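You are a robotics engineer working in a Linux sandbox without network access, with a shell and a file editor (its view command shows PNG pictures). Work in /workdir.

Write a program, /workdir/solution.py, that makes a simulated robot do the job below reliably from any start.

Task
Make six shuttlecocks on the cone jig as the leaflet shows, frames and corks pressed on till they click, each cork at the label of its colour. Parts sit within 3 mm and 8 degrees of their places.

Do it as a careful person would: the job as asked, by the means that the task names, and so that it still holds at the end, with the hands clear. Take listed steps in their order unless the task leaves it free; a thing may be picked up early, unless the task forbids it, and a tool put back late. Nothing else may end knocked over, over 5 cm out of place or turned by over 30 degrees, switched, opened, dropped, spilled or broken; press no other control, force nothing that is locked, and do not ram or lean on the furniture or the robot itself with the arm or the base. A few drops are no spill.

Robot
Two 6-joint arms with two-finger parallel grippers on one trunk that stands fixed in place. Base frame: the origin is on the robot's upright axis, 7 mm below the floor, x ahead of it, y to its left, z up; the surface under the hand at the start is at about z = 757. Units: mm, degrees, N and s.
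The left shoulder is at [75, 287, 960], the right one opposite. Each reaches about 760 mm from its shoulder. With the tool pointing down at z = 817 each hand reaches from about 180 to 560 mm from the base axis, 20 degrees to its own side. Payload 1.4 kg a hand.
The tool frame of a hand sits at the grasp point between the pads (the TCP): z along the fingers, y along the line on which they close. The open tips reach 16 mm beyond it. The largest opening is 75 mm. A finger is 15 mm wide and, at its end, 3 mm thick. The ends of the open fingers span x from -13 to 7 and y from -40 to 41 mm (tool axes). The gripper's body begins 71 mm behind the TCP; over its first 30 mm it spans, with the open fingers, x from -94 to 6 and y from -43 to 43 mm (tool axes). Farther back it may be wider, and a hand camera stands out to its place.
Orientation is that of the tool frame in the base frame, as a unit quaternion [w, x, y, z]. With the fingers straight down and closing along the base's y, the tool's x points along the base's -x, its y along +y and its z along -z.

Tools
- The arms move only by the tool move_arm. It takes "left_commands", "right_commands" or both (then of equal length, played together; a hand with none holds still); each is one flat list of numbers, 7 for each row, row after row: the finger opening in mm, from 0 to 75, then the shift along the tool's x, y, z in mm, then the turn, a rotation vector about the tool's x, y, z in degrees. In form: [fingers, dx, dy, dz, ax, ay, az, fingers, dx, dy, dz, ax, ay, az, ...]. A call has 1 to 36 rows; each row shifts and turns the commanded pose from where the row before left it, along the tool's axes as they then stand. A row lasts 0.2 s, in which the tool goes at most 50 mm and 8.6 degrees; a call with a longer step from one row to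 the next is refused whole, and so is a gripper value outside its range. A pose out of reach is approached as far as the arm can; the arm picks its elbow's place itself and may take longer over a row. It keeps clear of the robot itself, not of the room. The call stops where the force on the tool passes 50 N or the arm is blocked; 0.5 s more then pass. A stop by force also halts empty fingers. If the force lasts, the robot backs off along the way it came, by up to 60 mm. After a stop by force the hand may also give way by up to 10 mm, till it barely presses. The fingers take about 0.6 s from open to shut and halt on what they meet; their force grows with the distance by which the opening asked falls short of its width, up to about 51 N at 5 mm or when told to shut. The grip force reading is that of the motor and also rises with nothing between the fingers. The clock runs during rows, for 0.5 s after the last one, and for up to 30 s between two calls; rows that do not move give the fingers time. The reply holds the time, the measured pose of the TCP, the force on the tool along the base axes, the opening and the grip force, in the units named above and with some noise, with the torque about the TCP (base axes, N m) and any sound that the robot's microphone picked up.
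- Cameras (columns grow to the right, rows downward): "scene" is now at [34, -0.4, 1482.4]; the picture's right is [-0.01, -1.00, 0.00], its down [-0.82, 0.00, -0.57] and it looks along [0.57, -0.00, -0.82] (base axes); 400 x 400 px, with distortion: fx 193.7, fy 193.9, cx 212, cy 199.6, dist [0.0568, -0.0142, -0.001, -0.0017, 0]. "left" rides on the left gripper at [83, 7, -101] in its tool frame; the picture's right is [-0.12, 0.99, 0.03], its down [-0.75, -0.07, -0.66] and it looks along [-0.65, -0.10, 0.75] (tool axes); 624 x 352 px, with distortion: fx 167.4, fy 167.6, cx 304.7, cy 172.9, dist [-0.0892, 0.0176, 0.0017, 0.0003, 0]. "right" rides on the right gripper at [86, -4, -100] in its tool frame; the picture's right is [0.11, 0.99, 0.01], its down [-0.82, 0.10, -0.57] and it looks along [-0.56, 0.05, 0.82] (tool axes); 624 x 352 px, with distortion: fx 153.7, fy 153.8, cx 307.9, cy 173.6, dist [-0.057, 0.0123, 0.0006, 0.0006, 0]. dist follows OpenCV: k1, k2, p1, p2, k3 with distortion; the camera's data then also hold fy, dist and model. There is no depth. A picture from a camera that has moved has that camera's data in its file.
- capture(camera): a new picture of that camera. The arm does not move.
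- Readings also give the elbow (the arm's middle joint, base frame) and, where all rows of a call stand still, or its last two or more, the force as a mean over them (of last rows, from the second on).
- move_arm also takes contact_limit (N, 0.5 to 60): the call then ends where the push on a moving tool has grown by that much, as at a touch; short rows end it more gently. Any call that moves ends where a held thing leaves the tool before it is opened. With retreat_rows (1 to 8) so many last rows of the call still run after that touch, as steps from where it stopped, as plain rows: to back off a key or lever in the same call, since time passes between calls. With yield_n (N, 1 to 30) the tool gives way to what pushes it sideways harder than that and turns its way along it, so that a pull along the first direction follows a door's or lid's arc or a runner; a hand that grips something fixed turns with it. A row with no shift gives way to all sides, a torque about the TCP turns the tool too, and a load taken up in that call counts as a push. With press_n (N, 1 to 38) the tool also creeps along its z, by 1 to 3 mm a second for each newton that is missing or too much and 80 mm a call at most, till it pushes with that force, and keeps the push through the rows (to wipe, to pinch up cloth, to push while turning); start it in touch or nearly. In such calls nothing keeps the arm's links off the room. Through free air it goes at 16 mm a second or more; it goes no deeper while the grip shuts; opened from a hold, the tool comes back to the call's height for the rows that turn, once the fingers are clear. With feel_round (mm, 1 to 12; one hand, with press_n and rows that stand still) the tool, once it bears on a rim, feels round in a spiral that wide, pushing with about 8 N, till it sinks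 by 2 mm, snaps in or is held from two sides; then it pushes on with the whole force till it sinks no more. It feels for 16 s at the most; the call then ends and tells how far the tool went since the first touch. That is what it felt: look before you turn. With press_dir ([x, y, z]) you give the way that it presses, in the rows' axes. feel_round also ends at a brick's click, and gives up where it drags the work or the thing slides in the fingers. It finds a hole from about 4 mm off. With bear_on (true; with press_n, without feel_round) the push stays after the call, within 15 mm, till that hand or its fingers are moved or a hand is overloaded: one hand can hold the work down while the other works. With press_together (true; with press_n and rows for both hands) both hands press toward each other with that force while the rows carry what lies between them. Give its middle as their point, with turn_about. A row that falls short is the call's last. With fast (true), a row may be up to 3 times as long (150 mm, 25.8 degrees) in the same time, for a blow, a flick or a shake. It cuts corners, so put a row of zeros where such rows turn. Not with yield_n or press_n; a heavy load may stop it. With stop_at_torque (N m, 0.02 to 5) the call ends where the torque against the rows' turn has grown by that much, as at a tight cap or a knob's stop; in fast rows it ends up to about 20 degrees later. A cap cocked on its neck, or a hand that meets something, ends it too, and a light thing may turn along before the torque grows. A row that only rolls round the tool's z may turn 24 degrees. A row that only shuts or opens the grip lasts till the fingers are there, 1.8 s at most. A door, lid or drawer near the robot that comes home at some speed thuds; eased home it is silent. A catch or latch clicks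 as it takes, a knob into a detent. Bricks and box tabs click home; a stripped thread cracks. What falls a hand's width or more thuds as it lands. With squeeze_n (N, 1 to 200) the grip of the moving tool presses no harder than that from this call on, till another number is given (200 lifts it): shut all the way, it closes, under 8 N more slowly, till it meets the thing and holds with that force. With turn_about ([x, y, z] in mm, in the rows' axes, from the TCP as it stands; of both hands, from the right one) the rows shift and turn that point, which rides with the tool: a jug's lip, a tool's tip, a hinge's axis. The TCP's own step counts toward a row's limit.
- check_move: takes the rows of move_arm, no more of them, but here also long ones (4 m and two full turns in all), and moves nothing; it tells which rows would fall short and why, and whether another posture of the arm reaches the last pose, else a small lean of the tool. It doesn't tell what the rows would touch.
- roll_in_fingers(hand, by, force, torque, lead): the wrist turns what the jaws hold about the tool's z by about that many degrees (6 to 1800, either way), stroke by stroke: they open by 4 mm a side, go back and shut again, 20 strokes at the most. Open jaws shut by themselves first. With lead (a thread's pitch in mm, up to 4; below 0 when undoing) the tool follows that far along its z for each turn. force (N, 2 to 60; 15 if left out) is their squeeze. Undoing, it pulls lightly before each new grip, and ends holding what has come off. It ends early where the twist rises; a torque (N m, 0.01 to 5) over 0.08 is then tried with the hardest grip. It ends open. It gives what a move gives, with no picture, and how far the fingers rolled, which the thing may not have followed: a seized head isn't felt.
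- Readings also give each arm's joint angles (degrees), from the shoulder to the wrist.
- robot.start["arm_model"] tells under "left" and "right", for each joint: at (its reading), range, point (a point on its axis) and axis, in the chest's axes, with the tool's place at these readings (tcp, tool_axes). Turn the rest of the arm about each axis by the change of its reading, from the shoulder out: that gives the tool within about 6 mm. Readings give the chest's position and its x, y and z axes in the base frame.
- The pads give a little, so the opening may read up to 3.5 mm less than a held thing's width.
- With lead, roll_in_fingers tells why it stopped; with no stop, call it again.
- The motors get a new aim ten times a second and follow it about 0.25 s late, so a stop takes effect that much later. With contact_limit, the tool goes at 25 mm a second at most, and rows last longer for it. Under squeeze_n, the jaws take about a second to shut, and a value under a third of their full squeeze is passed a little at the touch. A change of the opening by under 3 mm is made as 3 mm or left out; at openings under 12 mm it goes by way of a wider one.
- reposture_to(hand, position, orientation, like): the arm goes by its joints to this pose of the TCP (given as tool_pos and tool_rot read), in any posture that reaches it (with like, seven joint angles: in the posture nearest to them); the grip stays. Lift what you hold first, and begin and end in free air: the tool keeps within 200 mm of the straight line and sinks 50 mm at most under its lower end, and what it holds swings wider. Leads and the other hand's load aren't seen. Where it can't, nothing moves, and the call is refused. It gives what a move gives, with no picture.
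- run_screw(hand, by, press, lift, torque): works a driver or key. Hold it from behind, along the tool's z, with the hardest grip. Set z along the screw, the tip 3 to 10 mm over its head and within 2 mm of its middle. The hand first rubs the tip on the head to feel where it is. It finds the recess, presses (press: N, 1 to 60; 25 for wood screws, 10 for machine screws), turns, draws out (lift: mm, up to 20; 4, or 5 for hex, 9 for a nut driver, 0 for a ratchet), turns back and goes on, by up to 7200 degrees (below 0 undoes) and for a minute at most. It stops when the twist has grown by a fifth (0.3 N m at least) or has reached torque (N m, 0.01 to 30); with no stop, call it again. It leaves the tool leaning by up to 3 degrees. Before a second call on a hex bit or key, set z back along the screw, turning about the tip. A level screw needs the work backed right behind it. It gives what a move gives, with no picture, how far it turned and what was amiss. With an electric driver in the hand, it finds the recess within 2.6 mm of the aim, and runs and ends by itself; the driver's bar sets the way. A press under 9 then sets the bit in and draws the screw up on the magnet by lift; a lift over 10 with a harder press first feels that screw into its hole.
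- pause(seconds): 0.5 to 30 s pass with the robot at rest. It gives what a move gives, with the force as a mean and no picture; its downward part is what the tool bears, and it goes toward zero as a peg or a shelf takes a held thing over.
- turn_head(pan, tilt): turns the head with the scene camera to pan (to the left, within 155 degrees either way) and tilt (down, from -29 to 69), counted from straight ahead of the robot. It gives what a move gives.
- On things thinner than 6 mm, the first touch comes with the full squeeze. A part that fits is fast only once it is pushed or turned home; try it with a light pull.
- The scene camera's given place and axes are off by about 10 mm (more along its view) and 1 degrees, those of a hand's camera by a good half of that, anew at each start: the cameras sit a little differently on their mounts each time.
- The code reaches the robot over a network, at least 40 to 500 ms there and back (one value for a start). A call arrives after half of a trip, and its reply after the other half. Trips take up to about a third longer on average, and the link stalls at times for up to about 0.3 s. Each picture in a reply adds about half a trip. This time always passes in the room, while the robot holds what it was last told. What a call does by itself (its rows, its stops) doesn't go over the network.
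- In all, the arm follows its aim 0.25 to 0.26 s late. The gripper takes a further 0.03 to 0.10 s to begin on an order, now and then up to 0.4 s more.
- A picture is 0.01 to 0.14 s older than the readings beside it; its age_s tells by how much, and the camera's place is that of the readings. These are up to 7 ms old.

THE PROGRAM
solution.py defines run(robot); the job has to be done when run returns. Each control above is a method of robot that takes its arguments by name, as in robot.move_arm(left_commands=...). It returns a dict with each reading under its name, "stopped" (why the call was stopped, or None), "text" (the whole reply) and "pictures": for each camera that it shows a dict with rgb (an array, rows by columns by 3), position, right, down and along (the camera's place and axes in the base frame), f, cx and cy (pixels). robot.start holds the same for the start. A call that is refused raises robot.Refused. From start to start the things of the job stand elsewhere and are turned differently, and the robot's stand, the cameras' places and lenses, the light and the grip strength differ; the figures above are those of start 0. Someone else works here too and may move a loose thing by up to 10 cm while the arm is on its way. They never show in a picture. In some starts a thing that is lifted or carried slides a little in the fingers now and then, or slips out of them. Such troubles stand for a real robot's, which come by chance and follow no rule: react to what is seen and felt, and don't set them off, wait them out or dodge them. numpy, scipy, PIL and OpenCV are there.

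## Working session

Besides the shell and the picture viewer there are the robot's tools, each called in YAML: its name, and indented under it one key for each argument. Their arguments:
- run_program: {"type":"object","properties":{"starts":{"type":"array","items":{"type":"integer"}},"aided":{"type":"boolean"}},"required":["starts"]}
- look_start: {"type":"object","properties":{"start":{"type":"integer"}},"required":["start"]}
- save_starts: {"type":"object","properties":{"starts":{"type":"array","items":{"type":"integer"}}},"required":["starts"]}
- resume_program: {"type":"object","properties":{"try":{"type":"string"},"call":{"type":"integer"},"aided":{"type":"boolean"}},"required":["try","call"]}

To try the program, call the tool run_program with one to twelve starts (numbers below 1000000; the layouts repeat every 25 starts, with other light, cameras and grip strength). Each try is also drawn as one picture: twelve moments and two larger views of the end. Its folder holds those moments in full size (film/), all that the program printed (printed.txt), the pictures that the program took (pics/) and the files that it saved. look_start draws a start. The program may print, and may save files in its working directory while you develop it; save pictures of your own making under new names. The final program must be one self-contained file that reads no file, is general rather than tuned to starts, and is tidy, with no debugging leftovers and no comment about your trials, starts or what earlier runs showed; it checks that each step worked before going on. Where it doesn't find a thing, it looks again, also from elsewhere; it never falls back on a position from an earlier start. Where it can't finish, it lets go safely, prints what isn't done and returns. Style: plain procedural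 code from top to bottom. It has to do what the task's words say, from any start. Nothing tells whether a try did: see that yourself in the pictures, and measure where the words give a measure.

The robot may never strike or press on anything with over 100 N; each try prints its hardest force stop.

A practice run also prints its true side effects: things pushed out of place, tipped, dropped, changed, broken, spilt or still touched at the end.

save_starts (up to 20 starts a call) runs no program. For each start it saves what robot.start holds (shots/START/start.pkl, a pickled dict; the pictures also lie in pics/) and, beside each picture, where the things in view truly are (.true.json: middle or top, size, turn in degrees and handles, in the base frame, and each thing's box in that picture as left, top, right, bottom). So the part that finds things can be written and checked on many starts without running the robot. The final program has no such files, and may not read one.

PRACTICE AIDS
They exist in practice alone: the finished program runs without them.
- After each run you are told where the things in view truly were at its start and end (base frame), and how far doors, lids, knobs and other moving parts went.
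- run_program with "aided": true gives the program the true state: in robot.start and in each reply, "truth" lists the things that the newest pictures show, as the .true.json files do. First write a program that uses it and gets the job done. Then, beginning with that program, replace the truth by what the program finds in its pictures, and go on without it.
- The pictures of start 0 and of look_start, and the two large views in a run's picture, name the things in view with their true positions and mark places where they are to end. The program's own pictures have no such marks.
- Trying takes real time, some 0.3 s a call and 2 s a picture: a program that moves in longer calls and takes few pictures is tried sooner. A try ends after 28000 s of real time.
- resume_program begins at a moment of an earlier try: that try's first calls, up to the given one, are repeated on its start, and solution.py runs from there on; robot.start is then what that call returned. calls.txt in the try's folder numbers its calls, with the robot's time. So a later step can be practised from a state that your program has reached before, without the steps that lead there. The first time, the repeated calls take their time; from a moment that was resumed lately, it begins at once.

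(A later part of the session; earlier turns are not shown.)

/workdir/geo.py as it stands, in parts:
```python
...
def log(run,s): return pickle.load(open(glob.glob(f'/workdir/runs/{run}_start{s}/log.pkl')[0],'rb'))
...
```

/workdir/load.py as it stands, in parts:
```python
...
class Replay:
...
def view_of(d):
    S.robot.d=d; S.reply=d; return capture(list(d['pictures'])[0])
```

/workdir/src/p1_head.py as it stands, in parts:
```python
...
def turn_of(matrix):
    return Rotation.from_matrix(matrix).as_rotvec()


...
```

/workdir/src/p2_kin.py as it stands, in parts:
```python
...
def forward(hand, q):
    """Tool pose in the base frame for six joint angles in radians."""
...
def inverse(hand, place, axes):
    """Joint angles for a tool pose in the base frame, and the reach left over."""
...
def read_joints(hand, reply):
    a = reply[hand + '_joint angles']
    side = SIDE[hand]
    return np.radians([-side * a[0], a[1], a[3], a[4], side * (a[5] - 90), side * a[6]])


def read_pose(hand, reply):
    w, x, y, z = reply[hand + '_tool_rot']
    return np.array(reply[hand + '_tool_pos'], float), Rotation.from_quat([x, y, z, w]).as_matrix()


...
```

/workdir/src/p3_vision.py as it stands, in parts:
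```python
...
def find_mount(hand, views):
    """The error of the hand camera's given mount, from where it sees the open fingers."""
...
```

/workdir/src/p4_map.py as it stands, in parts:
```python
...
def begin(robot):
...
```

```bash
cd /workdir && cat src/p4_map.py src/p5_scene.py
```

```text
# ---------------------------------------------------------------- the map

def prior_spread():
    arm = np.r_[8, 8, 12, np.radians([.4, 1.5, .3]), np.radians([1, 1, 1, 3, 3, 3]),
                np.radians([.3, 1, .6]), .6, .4, .6, np.radians([.2, .2, .2]), play_spread()]
    sigma = np.r_[.06, 20, 20, .1, 8, 8, 15, np.radians([1, 1, 1]), arm, arm, [.6] * 12, [30] * 36]
    return np.diag(sigma ** 2)


def play_spread():
    return np.radians([.12, .07, .07, .12, .12, .15])


def begin(robot):
    S.robot, S.reply = robot, robot.start
    S.P = prior_spread()
    S.x = np.zeros(len(S.P))
    S.x[SCALE] = 1.
    S.lens, S.mount, S.held, S.leaflet, S.wall = {}, {}, None, None, None
    S.opening = {hand: 75. for hand in HANDS}
    S.last_joints = {hand: np.zeros(6) for hand in HANDS}
    spots = (slice(at, at + 2) for at in range(FIRST_SPOT, len(S.x), 2))
    S.seats = [SimpleNamespace(row=row, column=column, level=0, colour=None, failures=0, spot=next(spots))
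               for row in CONE_ROWS for column in CONE_COLUMNS]
    S.parts = [SimpleNamespace(kind=kind, state='lost', hue=np.zeros(3), misses=0, failures=0, spot=next(spots))
               for kind in KINDS for _ in S.seats]
    for hand in HANDS:
        picture = robot.start['pictures'][hand]
        place, axes = read_pose(hand, robot.start)
        S.mount[hand] = axes.T @ (picture['position'] - place), axes.T @ camera_axes(picture)


def camera_axes(picture):
    return np.array([picture['right'], picture['down'], picture['along']], float).T


def capture(camera):
    picture = S.robot.capture(camera=camera)['pictures'][camera]
    if camera not in S.lens:
        S.lens[camera] = make_lens(picture)
    rgb = np.asarray(picture['rgb'], np.float32)
    chroma = rgb - rgb.mean(2, keepdims=True)
    view = SimpleNamespace(camera=camera, lens=S.lens[camera], rgb=rgb, chroma=chroma,
                           bright=detail(rgb[..., 0], 4), vivid=detail(np.linalg.norm(chroma, axis=2), 4),
                           place=np.array(picture['position'], float), axes=camera_axes(picture))
    if camera in HANDS:
        view.joints, view.opening = read_joints(camera, S.reply), S.reply[camera + '_opening']
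    return view


def camera_pose(x, view):
    """Where the camera truly was, in the table frame."""
    if view.camera == 'scene':
        return view.place + x[SCENE][:3] - TABLE_GUESS * UP, rot(x[SCENE][3:]) @ view.axes
    hand = view.camera
    axes = view.axes @ S.mount[hand][1].T
    place, axes = corrected(x, hand, view.joints, view.place - axes @ S.mount[hand][0], axes)
    offset, turn = mount_of(hand, x[ARM[hand]][MOUNT])
    return place + axes @ offset, axes @ turn


def on_level(view, uv, height):
    """The point at a height over the table that a pixel shows."""
    eye, axes = camera_pose(S.x, view)
    way = axes @ ray(view.lens, uv)
    return eye + way * (height - eye[2]) / min(way[2], -.01)


def on_jig(x, point):
    return np.r_[x[JIG][:2], 0] + rot([0, 0, x[JIG][2]]) @ point * x[SCALE]


def seat_place(x, seat, height):
    return on_jig(x, [seat.row, seat.column, height]) + np.r_[x[seat.spot], 0] * (seat.level > 0)


def part_place(x, part, height=0.):
    return np.r_[x[part.spot], height * x[SCALE]]


def standing_parts():
    return [part for part in S.parts if part.state == 'standing']


def landmarks():
    """Everything in the map that a picture can be matched with."""
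    marks = [SimpleNamespace(part=part, seat=None, shape=shape_of(part.kind), height=MARK[part.kind])
             for part in standing_parts()]
    for seat in S.seats:
        shape, height = shape_of('cone'), PLATE_TOP + MARK['cone']
        if seat.level:
            shape, height = stack_shape(seat.level), SEATED['crown'] + MARK['crown']
        marks.append(SimpleNamespace(part=None, seat=seat, shape=shape, height=height))
    return marks + [SimpleNamespace(part=None, seat=None, shape=shape_of('label'), column=column)
                    for column in CONE_COLUMNS]


def mark_places(x, marks):
    return np.array([part_place(x, mark.part, mark.height) if mark.part
                     else seat_place(x, mark.seat, mark.height) if mark.seat
                     else on_jig(x, [LABEL_ROW, mark.column, PLATE_TOP]) for mark in marks])


def expected(x, view, marks):
    """Where marks lie in the camera's frame, and how that changes with the state."""
    eye, axes = camera_pose(x, view)
    places = mark_places(x, marks)
    centres = (places - eye) @ axes
    slopes = np.zeros((len(marks), 3, len(x)))
    own = range(len(x))[ARM.get(view.camera, SCENE)]
    for i in [*range(JIG.stop), *own]:
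        moved = x.copy()
        moved[i] += 1e-5
        if i in own:
            new_eye, new_axes = camera_pose(moved, view)
            slopes[..., i] = ((places - new_eye) @ new_axes - centres) * 1e5
        else:
            slopes[..., i] = (mark_places(moved, marks) - places) @ axes * 1e5
    for slope, mark in zip(slopes, marks):
        if mark.part or (mark.seat and mark.seat.level):
            slope[:, (mark.part or mark.seat).spot] = axes[:2].T
    return centres, slopes


def loosen(indices, sigma, keep=0.):
    """Forgets (all but the share keep of) what is known about some entries of the state."""
    S.P[indices, :] *= keep
    S.P[:, indices] *= keep
    S.P[indices, indices] += np.diag(np.ones(indices.stop - indices.start) * sigma ** 2 * (1 - keep ** 2))


def update(view, marks):
    """Robust Kalman update with the fitted marks; gives those that agree with the rest."""
    if not marks:
        return []
    seen = np.array([mark.fit.centre for mark in marks])
    whiten = np.array([np.linalg.inv(np.linalg.cholesky(mark.fit.spread[:3, :3])) for mark in marks])
    x, weight = S.x, np.ones(len(marks))
    for _ in range(3):
        centres, slopes = expected(x, view, marks)
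        slopes = (whiten @ slopes).reshape(-1, len(x))
        news = np.einsum('nij,nj->ni', whiten, seen - centres).ravel() + slopes @ (x - S.x)
        shared = slopes @ S.P
        for _ in range(5):
            gain = np.linalg.solve(shared @ slopes.T + np.diag(np.repeat(1 / weight, 3)), shared).T
            misfit = ((news - slopes @ (gain @ news)).reshape(-1, 3) ** 2).sum(1)
            weight = 1 / (1 + misfit / 5)
        x = S.x + gain @ news
    S.x, S.P = x, S.P - gain @ shared
    S.P = (S.P + S.P.T) / 2
    return [mark for mark, value in zip(marks, misfit) if value < 25]


def best_turn(view, marks):
    """The turn of the camera that lines all marks up with the picture at once."""
    span = np.radians(np.arange(-12, 12.1, .75))
    turns = Rotation.from_rotvec(np.stack(np.meshgrid(span, span, span), -1).reshape(-1, 3)).as_matrix()
    votes = np.zeros(len(turns))
    for mark in marks:
        scores = np.maximum(match_map(view, mark.shape, mark.centre, mark.axes, 60), 0) ** 3
        shift = pixel(view.lens, turns @ mark.centre) - pixel(view.lens, mark.centre)
        u, v = np.clip(np.round(shift).astype(int) + 60, 0, 120).T
        votes += blur(cv2.dilate(scores, disc_kernel(4)), 1.5)[v, u]
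    return turns[np.argmax(votes)]


def observe(view, free=None, wanted=None):
    """Matches the map with a picture and updates it; gives the marks that were recognised."""
    if view.camera in HANDS:
        hand = view.camera
        keep = np.exp(-length(view.joints - S.last_joints[hand]) / .3) * .8
        play = slice(ARM[hand].start + PLAY.start, ARM[hand].stop)
        S.x[play] *= keep
        loosen(play, play_spread(), keep)
        S.last_joints[hand] = view.joints
    free = free_pixels(view) if free is None else free
    marks = landmarks()
    axes = camera_pose(S.x, view)[1].T @ rot([0, 0, S.x[JIG][2]])
    for mark, centre, slope in zip(marks, *expected(S.x, view, marks)):
        across = np.cross(unit(centre), slope.T).T
        mark.centre, mark.axes, mark.fit = centre, axes, None
        mark.doubt = np.sqrt(np.trace(across @ S.P @ across.T)) * view.lens.f / length(centre)
    farthest = 1500 if view.camera == 'scene' else 480
    marks = sorted((mark for mark in marks if mark.centre[2] > .2 * length(mark.centre)),
                   key=lambda mark: length(mark.centre))
    clear = [mark for mark in marks if length(mark.centre) < farthest and unit(mark.centre) @ axes[:, 2] < -.17
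             and np.all(np.abs(pixel(view.lens, mark.centre) - view.lens.size / 2) < view.lens.size / 2 - 8)]
    adrift = len(clear) >= 4 and min(mark.doubt for mark in clear) > 4 and view.camera in HANDS
    turn = best_turn(view, clear) if adrift else np.eye(3)
    for mark in marks:
        centre, mark.axes = turn @ mark.centre, turn @ mark.axes
        if any(mark is other for other in clear):
            radius = 8 if adrift else int(np.clip(3 * mark.doubt + 1, 2, 20))
            mark.fit = fit(view, free, mark.shape, search(view, mark.shape, centre, mark.axes, radius), mark.axes)
        mark.found = bool(mark.fit) and mark.fit.score > .5
        if mark.found:
            centre = mark.fit.centre
            if mark.part and mark.part.kind == 'cork' or mark.shape[0][0] == 'label':
                mark.hue = hue_of(view, free, mark.shape, centre, mark.axes)
        if mark.shape[0][0] != 'label':
            hide(free, outline(view.lens, mark.shape, centre, mark.axes), 1)
    agreed = update(view, [mark for mark in marks if mark.found])
    for mark in marks:
        if mark.part and mark.fit and length(mark.centre) < 350:
            mark.part.misses += 1
    for mark in agreed:
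        if mark.part:
            mark.part.misses = 0
            mark.part.hue = mark.part.hue + getattr(mark, 'hue', 0)
    return agreed


def hue_of(view, free, shape, centre, axes):
    """Votes for red, green and blue from a cork's stripe or a label, more for a better view."""
    area = window(view.lens, outline(view.lens, shape, centre, axes), 5)
    faces = draw(shape, view.lens.rays[area], centre, axes)
    first, last = (np.maximum(blur(face[0], .7) - .5, 0) ** 2 * free[area] for face in (faces[0], faces[-1]))
    if min(first.sum(), last.sum()) < .05:
        return np.zeros(3)
    colour = np.tensordot(first, view.rgb[area], 2) / first.sum()
    if shape[0][0] != 'label':
        colour = colour * last.sum() / np.tensordot(last, view.rgb[area] + 1, 2)
    return (colour / colour.mean() - 1) * first.sum()


# ---------------------------------------------------------------- overview from the head camera

def table_points(view, height):
    """For every pixel, the point at this height over the table that it shows."""
    eye, axes = camera_pose(S.x, view)
    ways = view.lens.rays @ axes.T
    return eye[:2] + ways[..., :2] * (height - eye[2]) / np.minimum(ways[..., 2:], -.01)


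def split_table(view):
    """Masks of the bare green table and of its whole top, and the table's colour."""
    x, y = np.moveaxis(table_points(view, 0.), -1, 0)
    smooth = blur(view.rgb, .8) + 1
    colour = np.median(smooth[(x > 280) & (x < 700) & (y > -550) & (y < 350)], 0)
    greenness = np.log(smooth[..., 1] ** 2 / smooth[..., 0] / smooth[..., 2])
    bare = (greenness > .55 * np.log(colour[1] ** 2 / colour[0] / colour[2])) & (smooth[..., 1] > .2 * colour[1])
    blobs, _ = ndimage.label(ndimage.binary_opening(bare, iterations=2))
    largest = blobs == np.argmax(np.bincount(blobs.ravel())[1:]) + 1
    top = np.zeros(bare.shape, np.uint8)
    cv2.fillConvexPoly(top, cv2.convexHull(cv2.findNonZero(largest.astype(np.uint8))), 1)
    return bare & (top > 0), top > 0, colour


def find_jig(view):
    """Finds the dark plate on the table and enters its place, turn and scale in the map."""
    bare, top, colour = split_table(view)
    dark = top & ~bare & (blur(view.rgb[..., 1], .8) < .8 * colour[1])
    dark = ndimage.binary_fill_holes(ndimage.binary_closing(ndimage.binary_opening(dark), iterations=2))
    blobs, count = ndimage.label(dark)
    points, best = table_points(view, PLATE_TOP), .5
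    for blob in range(1, count + 1):
        corners = cv2.boxPoints(cv2.minAreaRect(points[blobs == blob].astype(np.float32)))
        short, long = sorted((corners[1] - corners[0], corners[2] - corners[1]), key=length)
        sizes = np.array([length(short), length(long)]) / (2 * PLATE_HALF) + 1e-6
        if np.abs(np.log(sizes)).sum() < best:
            best = np.abs(np.log(sizes)).sum()
            turn = -np.arctan(long[0] / (long[1] + 1e-9))
            S.x[SCALE] = np.clip(sizes[1], .88, 1.12)
            S.x[JIG] = np.r_[corners.mean(0) - rot([0, 0, turn])[:2, :2] @ PLATE_MIDDLE, turn]
    return best < .5


def leaflet_mask(view, bare, top, colour):
    pale = top & ~bare & (blur(view.rgb[..., 0], .6) > 1.25 * colour[0])
    blobs, count = ndimage.label(ndimage.binary_opening(ndimage.binary_fill_holes(pale), np.ones((3, 25))))
    if not count:
        return None
    return blobs == np.argmax(np.bincount(blobs.ravel())[1:]) + 1


def find_surroundings(view):
    """Notes the foot line of the standing leaflet and the table's left edge, where a wall is."""
    bare, top, colour = split_table(view)
    points = table_points(view, 0.)
    edge = np.array([points[row, np.argmax(top[row])] for row in range(len(top)) if top[row].any()])
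    edge = edge[(edge[:, 0] > 330) & (edge[:, 0] < 750)]
    S.wall = np.polyfit(edge[:, 0], edge[:, 1], 1)
    sheet = leaflet_mask(view, bare, top, colour)
    if sheet is not None:
        columns = np.flatnonzero(sheet.any(0))
        foot = points[len(sheet) - 1 - np.argmax(sheet[::-1, columns], 0), columns]
        pairs = [(a, b) for a in foot[::4] for b in foot[::4] if a[1] - b[1] > 150]
        if pairs:
            on_line = max((np.abs((foot - a) @ unit((b - a)[::-1] * [1, -1])) < 7 for a, b in pairs), key=np.sum)
            line = np.polyfit(foot[on_line, 1], foot[on_line, 0], 1)
            middle = (foot[on_line, 1].min() + foot[on_line, 1].max()) / 2
            S.leaflet = np.array([np.polyval(line, middle), middle, 0]), rot([0, 0, -np.arctan(line[0])])


def whiteness(view):
    """How much paler than the bare table each pixel is; zero off the table and on the fixtures."""
    bare, top, colour = split_table(view)
    red = view.rgb[..., 0]
    ground = blur(red * bare, 5) / (blur(bare.astype(np.float32), 5) + 1e-3)
    ratio = colour[0] / colour[1]
    greyness = cv2.dilate(blur(red - ratio * view.rgb[..., 1], .8), disc_kernel(1)) / (1 - ratio)
    pale = np.minimum(red - ground, 1.5 * greyness) / np.sqrt(np.maximum(ground, 10) * colour[0])
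    free = cv2.erode(top.astype(np.uint8), disc_kernel(1))
    eye, axes = camera_pose(S.x, view)
    plate = [on_jig(S.x, np.r_[PLATE_MIDDLE + PLATE_HALF * [a, b], PLATE_TOP]) for a in (-1, 1) for b in (-1, 1)]
    hide(free, pixel(view.lens, (plate - eye) @ axes), 0)
    for mark in landmarks():
        if mark.seat:
            hide(free, outline(view.lens, mark.shape, (mark_places(S.x, [mark])[0] - eye) @ axes, axes.T), 1)
    if S.leaflet:
        sheet = np.array([[z * np.tan(LEAFLET_LEAN), y * LEAFLET_HALF_WIDTH, z] for y in (-1, 1) for z in (0, 290)])
        hide(free, pixel(view.lens, (S.leaflet[0] + sheet @ S.leaflet[1].T - eye) @ axes), 1)
    return (np.maximum(pale, 0) * free).astype(np.float32)


def spot_parts(view, pale):
    """Explains the pale blobs of a picture as standing parts; gives (likeness, kind, place)."""
    eye, axes = camera_pose(S.x, view)
    pale, spotted = pale.copy(), []
    for _ in range(40):
        _, peak, _, uv = cv2.minMaxLoc(blur(pale, 2.5))
        if peak < .12:
            break
        padded, options = cv2.copyMakeBorder(pale, 6, 6, 6, 6, cv2.BORDER_CONSTANT), []
        for kind in KINDS:
            shape = shape_of(kind)
            centre = (np.r_[on_level(view, uv, HEIGHT[kind] / 2)[:2], MARK[kind] * S.x[SCALE]] - eye) @ axes
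            rows, columns = window(view.lens, outline(view.lens, shape, centre, axes.T), 3)
            model = template(draw(shape, view.lens.rays[rows, columns], centre, axes.T))
            area = padded[rows.start:rows.stop + 12, columns.start:columns.stop + 12]
            _, likeness, _, shift = cv2.minMaxLoc(cv2.matchTemplate(area, model, cv2.TM_CCOEFF_NORMED))
            gain = cv2.matchTemplate(area, model, cv2.TM_CCORR)[shift[1], shift[0]] / length(model)
            shift = np.array(shift) - 6
            place = on_level(view, pixel(view.lens, centre) + shift, MARK[kind] * S.x[SCALE])
            options.append((gain * likeness, likeness, kind, place, outline(view.lens, shape, centre, axes.T) + shift))
        _, likeness, kind, place, pixels = max(options, key=lambda option: option[0])
        spotted.append((likeness, kind, place))
        hide(pale, pixels, 1)
        cv2.circle(pale, uv, 2, 0, -1)
    return sorted(spotted, key=lambda spot: -spot[0])


def enter(part, place, sigma):
    """Enters a part in the map as standing at this place."""
    part.state, part.misses = 'standing', 0
    S.x[part.spot] = place[:2]
    loosen(part.spot, sigma)
```

```bash
cd /workdir && cat load.py geo.py mont.py base.py t12.py; cat e3.py
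```

```text
import glob
for _f in sorted(glob.glob('/workdir/src/p*.py')): exec(compile(open(_f).read(),_f,'exec'))
from geo import log, shots, save, grid, start
np.set_printoptions(suppress=True,linewidth=200)
KIND={'feather crown':'crown','nylon frame':'frame'}
class Replay:
    def __init__(s,d): s.start=d
    def capture(s,camera): return s.d
def view_of(d):
    S.robot.d=d; S.reply=d; return capture(list(d['pictures'])[0])
import numpy as np, cv2, pickle
def K(p): return np.array([[p['f'],0,p['cx']],[0,p.get('fy',p['f']),p['cy']],[0,0,1.]])
def Rc(p): return np.array([p['right'],p['down'],p['along']],float).T
def rays(p,uv):
    uv=np.asarray(uv,float).reshape(-1,1,2)
    n=cv2.undistortPointsIter(uv,K(p),np.array(p['dist'],float),None,None,(3,50,1e-9)).reshape(-1,2)
    d=np.c_[n,np.ones(len(n))]@Rc(p).T
    return d/np.linalg.norm(d,axis=1)[:,None]
def onz(p,uv,z):
    d=rays(p,uv); o=np.array(p['position'])
    return o+d*((z-o[2])/d[:,2])[:,None]
def proj(p,X):
    X=np.asarray(X,float).reshape(-1,3)
    c=(X-np.array(p['position']))@Rc(p)
    return cv2.projectPoints(c,np.zeros(3),np.zeros(3),K(p),np.array(p['dist'],float))[0].reshape(-1,2)
def start(s): return pickle.load(open(f'/workdir/shots/{s}/start.pkl','rb'))
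import glob
def log(run,s): return pickle.load(open(glob.glob(f'/workdir/runs/{run}_start{s}/log.pkl')[0],'rb'))
def shots(run,s): return [(i,d,c,p) for i,d in enumerate(log(run,s)) if i>0 for c,p in d['pictures'].items()]
def save(rgb,name='a',sc=1):
    cv2.imwrite(f'/workdir/v/{name}.png',cv2.resize(np.ascontiguousarray(rgb[...,::-1]) if rgb.ndim==3 else rgb,None,fx=sc,fy=sc,interpolation=cv2.INTER_CUBIC))
def grid(ims,cols):
    ims=list(ims)
    while len(ims)%cols: ims.append(ims[0]*0)
    return np.vstack([np.hstack(ims[i:i+cols]) for i in range(0,len(ims),cols)])
import sys,cv2,glob,numpy as np
def mont(files,out='v/a.png',sc=1.0,cols=2,crop=None):
    ims=[]
    for f in files:
        im=cv2.imread(f)
        if 'scene' not in f: im=im[::-1,::-1]
        else: im=cv2.resize(im[60:286],(624,352),interpolation=cv2.INTER_CUBIC)
        if crop: im=im[crop[1]:crop[3],crop[0]:crop[2]]
        im=cv2.resize(im,None,fx=sc,fy=sc,interpolation=cv2.INTER_CUBIC)
        cv2.putText(im,f.split('/')[-1][:-4],(3,14),0,0.5,(0,255,255),1)
        ims.append(im)
    while len(ims)%cols: ims.append(ims[0]*0)
    cv2.imwrite(out,np.vstack([np.hstack(ims[i:i+cols]) for i in range(0,len(ims),cols)]))
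if __name__=='__main__':
    run=sys.argv[1]; sc=float(sys.argv[2]); cols=int(sys.argv[3]); sel=sys.argv[4]
    crop=list(map(int,sys.argv[5].split(','))) if len(sys.argv)>5 else None
    fs=sorted(glob.glob(f'runs/{run}*/pics/*.png'),key=lambda f:int(f.split('/')[-1].split('_')[0]))
    num=lambda f:int(f.split('/')[-1].split('_')[0])
    out=[]
    for part in sel.split(','):
        a,b=(part.split('-')*2)[:2] if '-' not in part else part.split('-')
        out+=[f for f in fs if int(a)<=num(f)<=int(b)]
    mont(out,sc=sc,cols=cols,crop=crop)
import numpy as np, cv2, pickle, time
from scipy.spatial.transform import Rotation as Rot

AX = {'left': np.array([60., 300.]), 'right': np.array([60., -300.])}
def quatR(q): return Rot.from_quat([q[1], q[2], q[3], q[0]]).as_matrix()
def toolR(yaw, tilt):
    return Rot.from_euler('z', yaw, degrees=True).as_matrix() @ Rot.from_euler('y', 180 - tilt, degrees=True).as_matrix()
def radial(h, p):
    d = np.asarray(p)[:2] - AX[h]
    return np.degrees(np.arctan2(d[1], d[0]))
class S: pass
LOG = []
def note(tag, r):
    S.r = r
    d = dict(r); d['tag'] = tag; d['cmd'] = {h: (S.p[h].copy(), S.R[h].copy()) for h in S.p}
    LOG.append(d)
    return r
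def init(robot):
    S.robot = robot; r = robot.start
    S.p = {h: np.array(r[h + '_tool_pos']) for h in AX}
    S.R = {h: quatR(r[h + '_tool_rot']) for h in AX}
    S.g = {h: 75. for h in AX}
    note('start', r)
def rows_to(h, p, R, g, step=45., ang=8.):
    p0, R0 = S.p[h], S.R[h]
    p = np.array(p, float)
    rv = Rot.from_matrix(R0.T @ R).as_rotvec(degrees=True)
    n = int(max(1, np.ceil(np.linalg.norm(p - p0) / step), np.ceil(np.linalg.norm(rv) / ang)))
    rows = []
    for i in range(n):
        Ri = R0 @ Rot.from_rotvec(rv * i / n, degrees=True).as_matrix()
        rows += [float(g), *map(float, Ri.T @ (p - p0) / n), *map(float, rv / n)]
    S.p[h], S.R[h], S.g[h] = p, R, g
    return rows
def go(h, p=None, R=None, g=None, step=45., hold=0, tag='', **kw):
    p = S.p[h] if p is None else p; R = S.R[h] if R is None else R; g = S.g[h] if g is None else g
    rows = rows_to(h, p, R, g, step) + [float(g), 0, 0, 0, 0, 0, 0] * hold
    t = time.time()
    r = note(tag, S.robot.move_arm(**{h + '_commands': rows}, **kw))
    e = np.array(r[h + '_tool_pos']) - S.p[h]
    er = Rot.from_matrix(quatR(r[h + '_tool_rot']) @ S.R[h].T).as_rotvec(degrees=True)
    print(len(LOG) - 1, tag, h, 't', r['t'], 'pos', r[h + '_tool_pos'], 'err', e.round(1), er.round(1), 'F', r[h + '_contact_force'], 'op', r[h + '_opening'], r[h + '_grasp_force'], r['stopped'], list(r['pictures']), round(time.time() - t, 1))
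    return r
def cap(c, tag=''):
    r = dict(S.r); r.update(S.robot.capture(camera=c))
    return note(tag, r)
def gc(h, *a, **k):
    go(h, *a, **k)
    return cap(h, k.get('tag', ''))
def dump():
    pickle.dump(LOG, open('log.pkl', 'wb'))
exec(open('load.py').read())
ims=[]
for st in range(8):
    L=log('006',st)
    for tag in ('scene0','scene'):
        begin(Replay(L[0])); d=[d for d in L if d['tag']==tag][0]
        v=view_of(d); ok=find_jig(v); j0=S.x[:4].copy(); find_surroundings(v); n=len(observe(v)); pale=whiteness(v); sp=spot_parts(v,pale)
        bad=[]
        for t in d['truth']:
            b=min(sp,key=lambda s:length(s[2][:2]-t['centre'][:2]))
            if b[1]!=KIND.get(t['name'],'cork') or length(b[2][:2]-t['centre'][:2])>30: bad.append((t['name'],t['centre'],b))
        print(st,ok,j0.round(2),S.x[:4].round(2),n,len(sp),[sum(s[1]==k for s in sp[:18]) for k in KINDS],np.round([s[0] for s in sp[15:21]],2),bad,S.wall.round(2),S.leaflet[0].round())
    im=np.dstack([np.clip(pale*150,0,255)]*3)*.8+v.rgb*.25; im=cv2.resize(im.clip(0,255).astype(np.uint8),None,fx=2,fy=2)
    eye,axes=camera_pose(S.x,v)
    for l,k,p in sp: cv2.putText(im,k[:2]+str(int(l*100)),tuple((pixel(v.lens,(p-eye)@axes)*2+[8,0]).astype(int)),0,.35,(255,255,0))
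    for y in (-1,1): cv2.drawMarker(im,tuple((pixel(v.lens,(S.leaflet[0]+S.leaflet[1][:,1]*228*y-eye)@axes)*2).astype(int)),(255,0,0),0,6)
    ims.append(im[240:560,140:700])
save(grid(ims,3))
def run(robot):
    global print
    print=lambda *a,**k:None
    init(robot)
    rng=np.random.default_rng(1)
    park={'left':[260,320,1060],'right':[260,-400,1060]}
    for h in park: go(h,park[h],toolR(radial(h,park[h]),10))
    for h,sg in (('left',1),('right',-1)):
        for n in range(26):
            t=rng.choice([0,0,15,30,40]); r=rng.uniform(230+t*4,420+t*3.5); a=np.radians(rng.uniform(-5,35))
            p=[60+r*np.cos(a),(300-r*np.sin(a))*sg,rng.uniform(870,920)+t]
            gc(h,p,toolR(radial(h,p)+rng.uniform(-45,25)*sg*(1-t/60),t),hold=2,tag='survey')
        p=np.array([450,100*sg,870.]); R=toolR(radial(h,p),10)
        gc(h,p,R,hold=2,tag='fric')
        for ax in (2,0,1):
            e=toolR(radial(h,p),0)[:,ax]
            for k,dd in enumerate((1,2,3,4,6,5,4,3,2,1,0,-2,-6,-3,0)):
                go(h,p+e*dd,R,tag='fric')
                if k in (4,12): cap(h,'fric')
        go(h,park[h],toolR(radial(h,park[h]),10))
    dump()
```

View /workdir/start0/pics/000_scene.png

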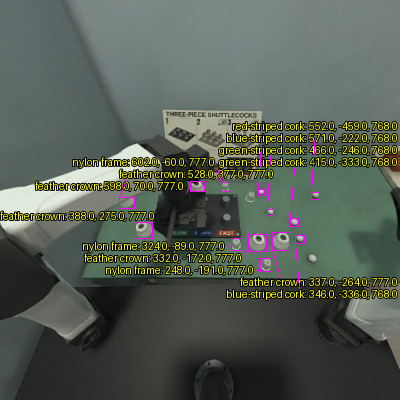

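```bash
cd /workdir && cat t1.py t2.py; python3 mont.py 006_start1 0.8 2 0-40; ls runs/006_start1 runs/006_start1/pics | head -60
```

```text
from geo import *; from vis import *
import time
from scipy.optimize import least_squares
L=shots('005',1)
KIND={'feather crown':'crown','nylon frame':'frame'}
def things(d): return [(KIND.get(t['name'],'cork'),np.array(t['centre'][:2]+[t['foot_top_z'][0]])) for t in d['truth']]
def coarse(lens,p,T,s,R,o):
    img=p['rgb'][...,0].astype(np.float32); img=img-blur(img,4)
    maps=[]
    for k,X in T:
        sh=SHAPES[k]; c=(X+[0,0,sh['ref']*s]-o)@R
        uv=pixel(lens,c)
        if not(10<uv[0]<lens['size'][0]-10 and 10<uv[1]<lens['size'][1]-10): continue
        win=window(lens,sh,c,R.T,s,3)
        t=blur(template(render(sh,lens['rays'][win],c,R.T,s)),.8); t=t-blur(t,4)
        pad=cv2.copyMakeBorder(img,40,40,40,40,cv2.BORDER_CONSTANT)
        m=cv2.matchTemplate(pad[win[0].start:win[0].stop+80,win[1].start:win[1].stop+80],t,cv2.TM_CCOEFF_NORMED)
        maps.append((k,X,c,uv,m))
    g=np.radians(np.arange(-9,9.1,.6)); RV=np.stack(np.meshgrid(g,g,g),-1).reshape(-1,3); M=Rot.from_rotvec(RV).as_matrix()
    tot=0
    for k,X,c,uv,m in maps:
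        q=np.clip(np.round(pixel(lens,M@c)-uv+40).astype(int),0,80)
        tot=tot+cv2.dilate(np.maximum(m,0)**3,np.ones((7,7)))[q[:,1],q[:,0]]
    b=M[np.argmax(tot)]; out=[]
    for k,X,c,uv,m in maps:
        q=pixel(lens,b@c)-uv+40; yy,xx=np.mgrid[:81,:81]
        mm=m-((xx-q[0])**2+(yy-q[1])**2)/800; j=np.unravel_index(mm.argmax(),mm.shape)
        if m[j]>.45:
            u=uv+[j[1]-40,j[0]-40]; d=rays(dict(p,right=[1,0,0],down=[0,1,0],along=[0,0,1]),u)[0]
            out.append((k,X,d*np.linalg.norm(c),m[j]))
    return out
def pnp(obs,s,R,o,sd=.006):
    P=np.array([X+[0,0,SHAPES[k]['ref']*s] for k,X,c,_ in obs]); D=np.array([c/np.linalg.norm(c) for k,X,c,_ in obs])
    def f(x):
        c=(P-o-x[:3])@(R@rot(x[3:])); c/=np.linalg.norm(c,axis=1)[:,None]
        return np.r_[(c-D).ravel()/sd,x[:3]/30,x[3:]/.2]
    r=least_squares(f,np.zeros(6),loss='soft_l1');r=least_squares(f,r.x,loss='cauchy')
    return R@rot(r.x[3:]),o+r.x[:3],np.linalg.norm(r.fun[:-6].reshape(-1,3),axis=1)*sd
def solve(d,p,s,dbgs=None):
    lens=make_lens(p); R=Rc(p); o=np.array(p['position']); T=things(d)
    for _ in range(2):
        obs=coarse(lens,p,T,s,R,o)
        if len(obs)<4: return None
        R,o,e=pnp(obs,s,R,o)
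    img=p['rgb'].astype(np.float32); valid=np.ones(img.shape[:2],bool)
    obs=[ob for ob,ee in zip(obs,e) if ee<.02]
    for it in range(2):
        new=[]; D=[]
        for k,X,c,sc in obs:
            dbg={}
            c=(X+[0,0,SHAPES[k]['ref']*s]-o)@R
            f=fit(lens,img,valid,SHAPES[k],c,R.T,s,dbg=dbg)
            if f and f['score']>.6: new.append((k,X,f['c'],f['score'])); D.append(dbg)
        if len(new)<4: return None
        R,o,e=pnp(new,s,R,o,.002)
    if dbgs is not None: dbgs+=D
    return R,o,e,new,lens
if __name__=='__main__':
    D=[]
    for i,d,c,p in L:
        if d['tag'] in('frame','cork','crown'):
            t=time.time(); r=solve(d,p,1.04,D)
            if not r: print(i,'fail'); continue
            R,o,e,new,lens=r
            print(i,c,(o-p['position']).round(1),Rot.from_matrix(R@Rc(p).T).as_rotvec(degrees=True).round(2),len(e),(np.median(e)*160).round(2),np.round(np.median([n[3] for n in new]),2),round(time.time()-t,1))
    D=[d for d in D if d['data'].shape[0]>45][::2][:24]
    save(grid([cv2.resize(np.clip(np.hstack([d['data'],d['model'],(d['data']-d['model'])*d['use'][...,None]])*2.5+128,0,255).astype(np.uint8),(450,150),interpolation=cv2.INTER_CUBIC) for d in D],4))
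from t1 import *
import copy
def scale_of(d):
    U={'feather crown':(63.3,40.0),'nylon frame':(39.45,40.45)}
    lo,hi=0,9
    for t in d['truth']:
        u=U.get(t['name'],(25.9,23.0))
        for a,b in zip(t['size'][1:],u): lo=max(lo,(a-.5)/b); hi=min(hi,(a+.5)/b)
    return (lo+hi)/2
if __name__=='__main__':
    V=[]
    for run,st in [('005',1)]+[('006',s) for s in range(8)]:
        for i,d,c,p in shots(run,st):
            if d['tag'] in('frame','cork','crown','survey','jig'):
                s=scale_of(d); r=solve(d,p,s)
                if r is None: print(run,st,i,'fail'); continue
                R,o,e,new,lens=r
                V.append(dict(run=run,st=st,i=i,cam=c,R=R,o=o,e=e,obs=new,s=s,d=d,p=p))
        print(run,st,round(s,3),[(len(v['e']),float((np.median(v['e'])*160).round(2))) for v in V if v['run']==run and v['st']==st])
    pickle.dump(V,open('V.pkl','wb'))
runs/006_start1:
calls.txt
film
film.png
log.pkl
pics
printed.txt
solution.py

runs/006_start1/pics:
000_left.json
000_left.png
000_right.json
000_right.png
000_scene.json
000_scene.png
003_scene.json
003_scene.png
005_scene.json
005_scene.png
007_left.json
007_left.png
009_left.json
009_left.png
012_left.json
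012_left.png
014_left.json
014_left.png
017_left.json
017_left.png
020_left.json
020_left.png
022_left.json
022_left.png
026_right.json
026_right.png
028_right.json
028_right.png
030_right.json
030_right.png
033_right.json
033_right.png
035_right.json
035_right.png
038_right.json
038_right.png
040_right.json
040_right.png
```

View /workdir/v/a.png

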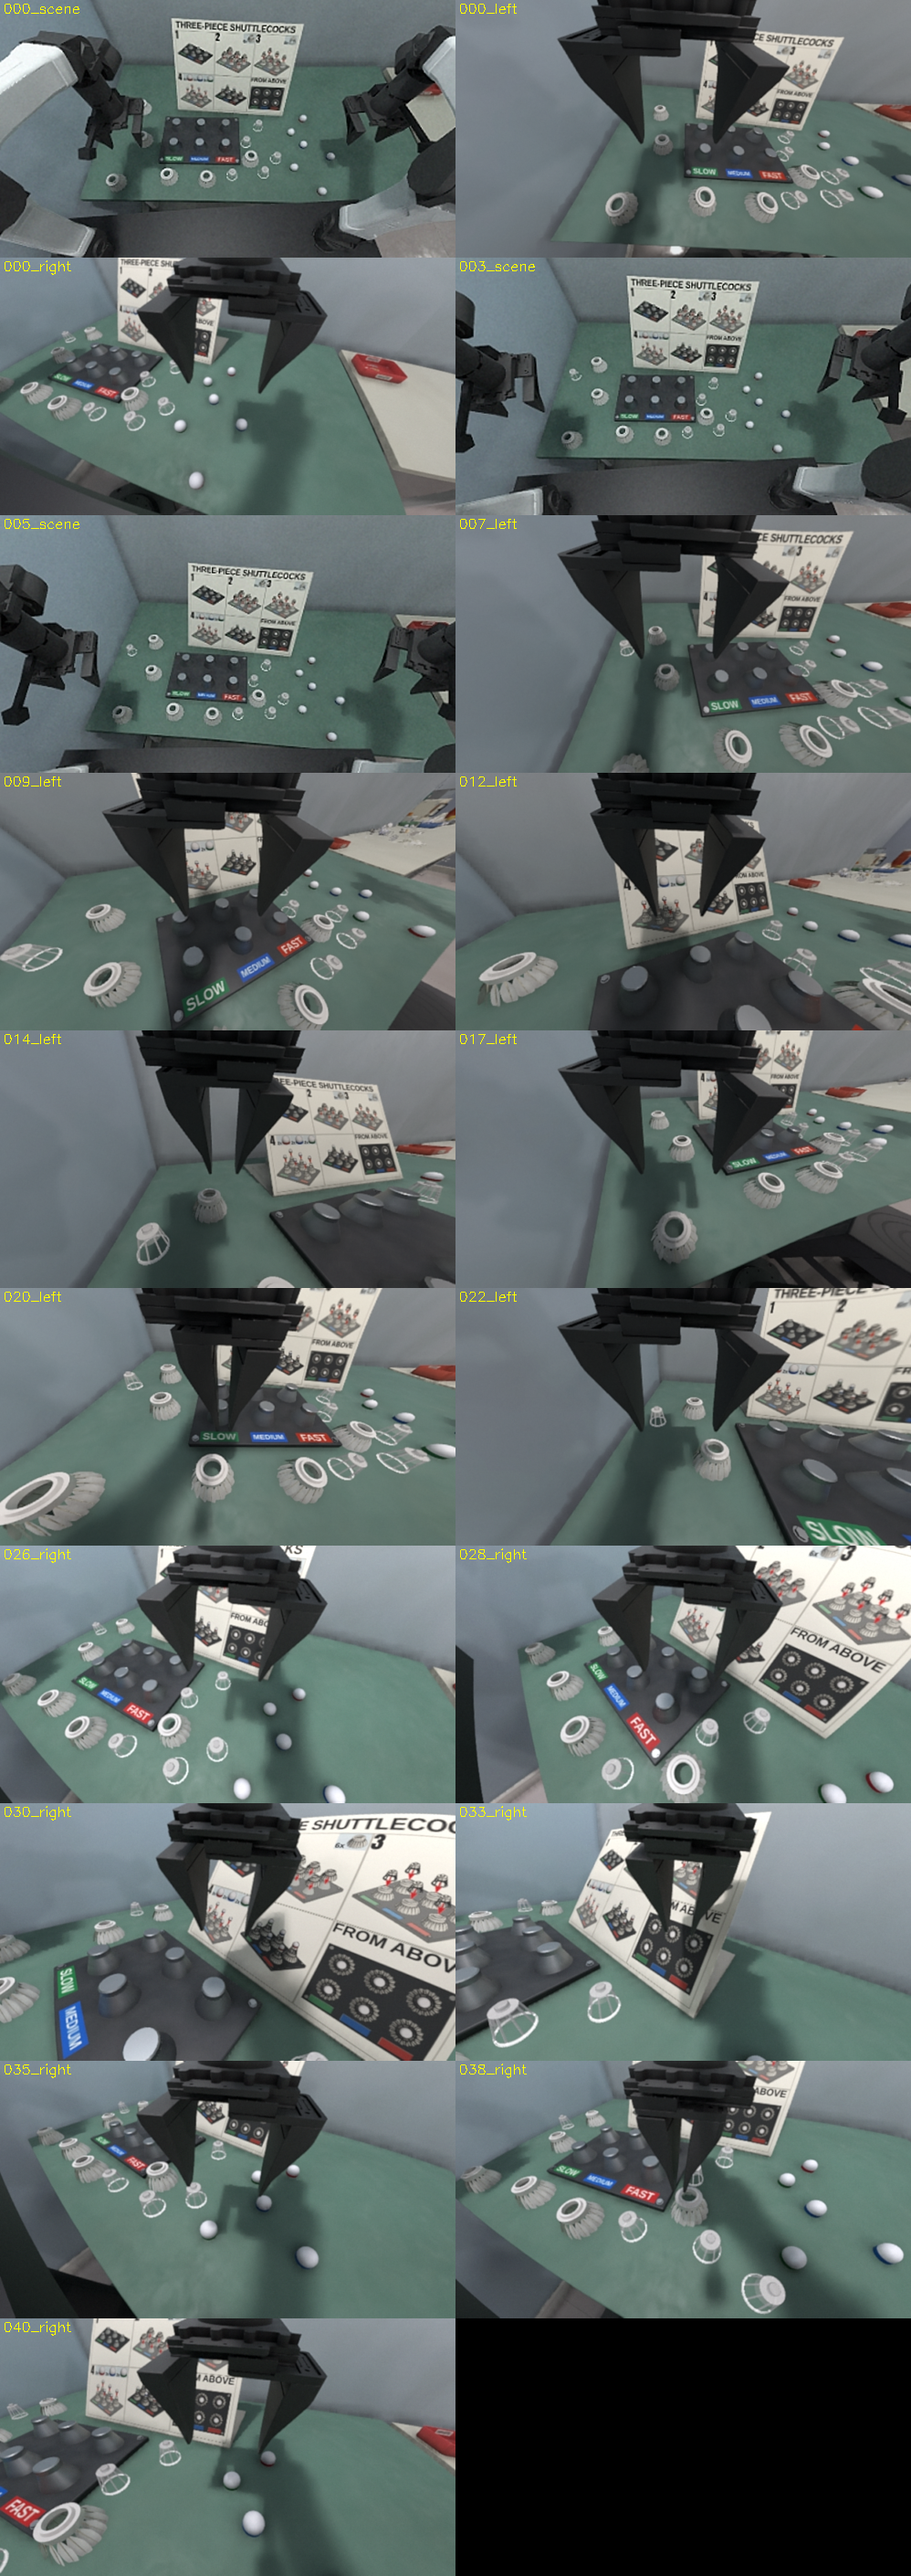

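```bash
cd /workdir && cat > t13.py <<'EOF'
exec(open('load.py').read())
import time
# kinematics
for run,st in (('007',4),('007',6),('006',1)):
    L=log(run,st); E=[]
    for d in L[1:]:
        for h in HANDS:
            q=read_joints(h,d); p,R=read_pose(h,d); p2,R2=forward(h,q); q2,sp=inverse(h,p2,R2)
            E.append(np.r_[p-p2,np.degrees(turn_of(R@R2.T)),np.degrees(np.abs(q2-q).max())])
    print(run,st,np.abs(E).max(0).round(2),np.mean(E,0).round(2))
for st in range(8):
    L=log('006',st); begin(Replay(L[0]))
    for h in HANDS:
        t=time.time()
        vs=[view_of(d) for d in L if d['tag']=='survey' and h in d['pictures'] and d[h+'_opening']>73]
        e=find_mount(h,vs); e2=find_mount(h,vs[:2]); e3=find_mount(h,vs[2:])
        print(st,h,len(vs),e[:3].round(1),np.degrees(e[3:]).round(2),e2[:3].round(1),e3[:3].round(1),round(time.time()-t,1))
EOF
python3 t13.py
```

```text
007 4 [0.62 0.83 0.68 0.14 0.14 0.17 0.  ] [ 0.   -0.03 -0.13 -0.01  0.03  0.01  0.  ]
007 6 [0.58 0.67 0.62 0.16 0.18 0.16 0.  ] [ 0.01 -0.03 -0.03 -0.02  0.03 -0.01  0.  ]
006 1 [0.49 0.62 0.39 0.1  0.15 0.12 0.  ] [ 0.13 -0.04 -0.02 -0.02 -0.01  0.01  0.  ]
0 left 4 [-7.5  5.9  6.7] [ 0.1  -0.04 -0.37] [-7.6  6.   6.8] [-7.5  5.9  6.7] 2.7
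0 right 4 [-6.9 -3.5 -4.1] [-0.48 -0.29  0.06] [-6.9 -3.6 -3.9] [-6.9 -3.3 -4.2] 2.7
1 left 4 [-7.3  1.9 13. ] [-0.23  0.27 -0.36] [-7.3  1.9 13.2] [-7.6  2.2 13.4] 2.7
1 right 4 [ 5.8 -7.2  0.5] [-0.48 -0.16 -0.47] [ 5.8 -6.9  0.7] [ 5.8 -6.8  0.3] 2.7
2 left 4 [-4.2 -0.5 -3.7] [-0.3  -0.23  0.07] [-4.2 -0.5 -3.8] [-4.2 -0.4 -3.7] 2.7
2 right 4 [ 4.3  7.4 -6.8] [ 0.36  0.15 -0.28] [ 4.4  7.6 -6.8] [ 4.3  7.3 -6.6] 2.7
3 left 4 [-0.3  0.1 -1.5] [-0.06 -0.12 -0.2 ] [-0.3 -0.  -1.4] [-0.2  0.4 -1.6] 2.7
3 right 4 [ 3.9 -1.1  0.4] [-0.93 -0.1   0.22] [ 3.9 -0.8  0.5] [ 3.9 -1.2  0.3] 2.7
4 left 4 [0.7 3.2 2.4] [-0.52  0.27 -0.56] [0.4 3.5 2.6] [0.5 3.2 2.9] 2.7
4 right 4 [-5.7  5.9 10.2] [-0.17  0.41 -0.59] [-5.6  6.4 10.2] [-5.7  6.  10.2] 2.9
5 left 4 [  3.9   0.7 -10.3] [-0.62  0.08 -0.08] [  3.9   0.9 -10.3] [  3.9   0.9 -10.1] 2.9
5 right 4 [-8.1  6.   2.5] [-0.17  0.44 -0.15] [-8.1  6.1  2.8] [-7.8  6.3  2.4] 2.9
6 left 4 [-2.5 -5.5 -2.9] [-0.44  0.08  0.3 ] [-2.6 -5.6 -2.7] [-3.2 -5.3 -1.9] 2.8
6 right 4 [ 1.   0.6 -0.2] [-0.22  0.06  0.07] [ 1.   0.7 -0.2] [0.7 0.5 0.3] 2.7
7 left 4 [-3.2 -2.4  0.4] [-0.11 -0.14 -0.03] [-3.2 -2.7  0.5] [-3.2 -2.2  0.4] 2.7
7 right 4 [-10.5  -0.4   4. ] [-0.24 -0.5   0.52] [-10.5  -0.5   3.9] [-10.5  -0.6   4. ] 2.7
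```

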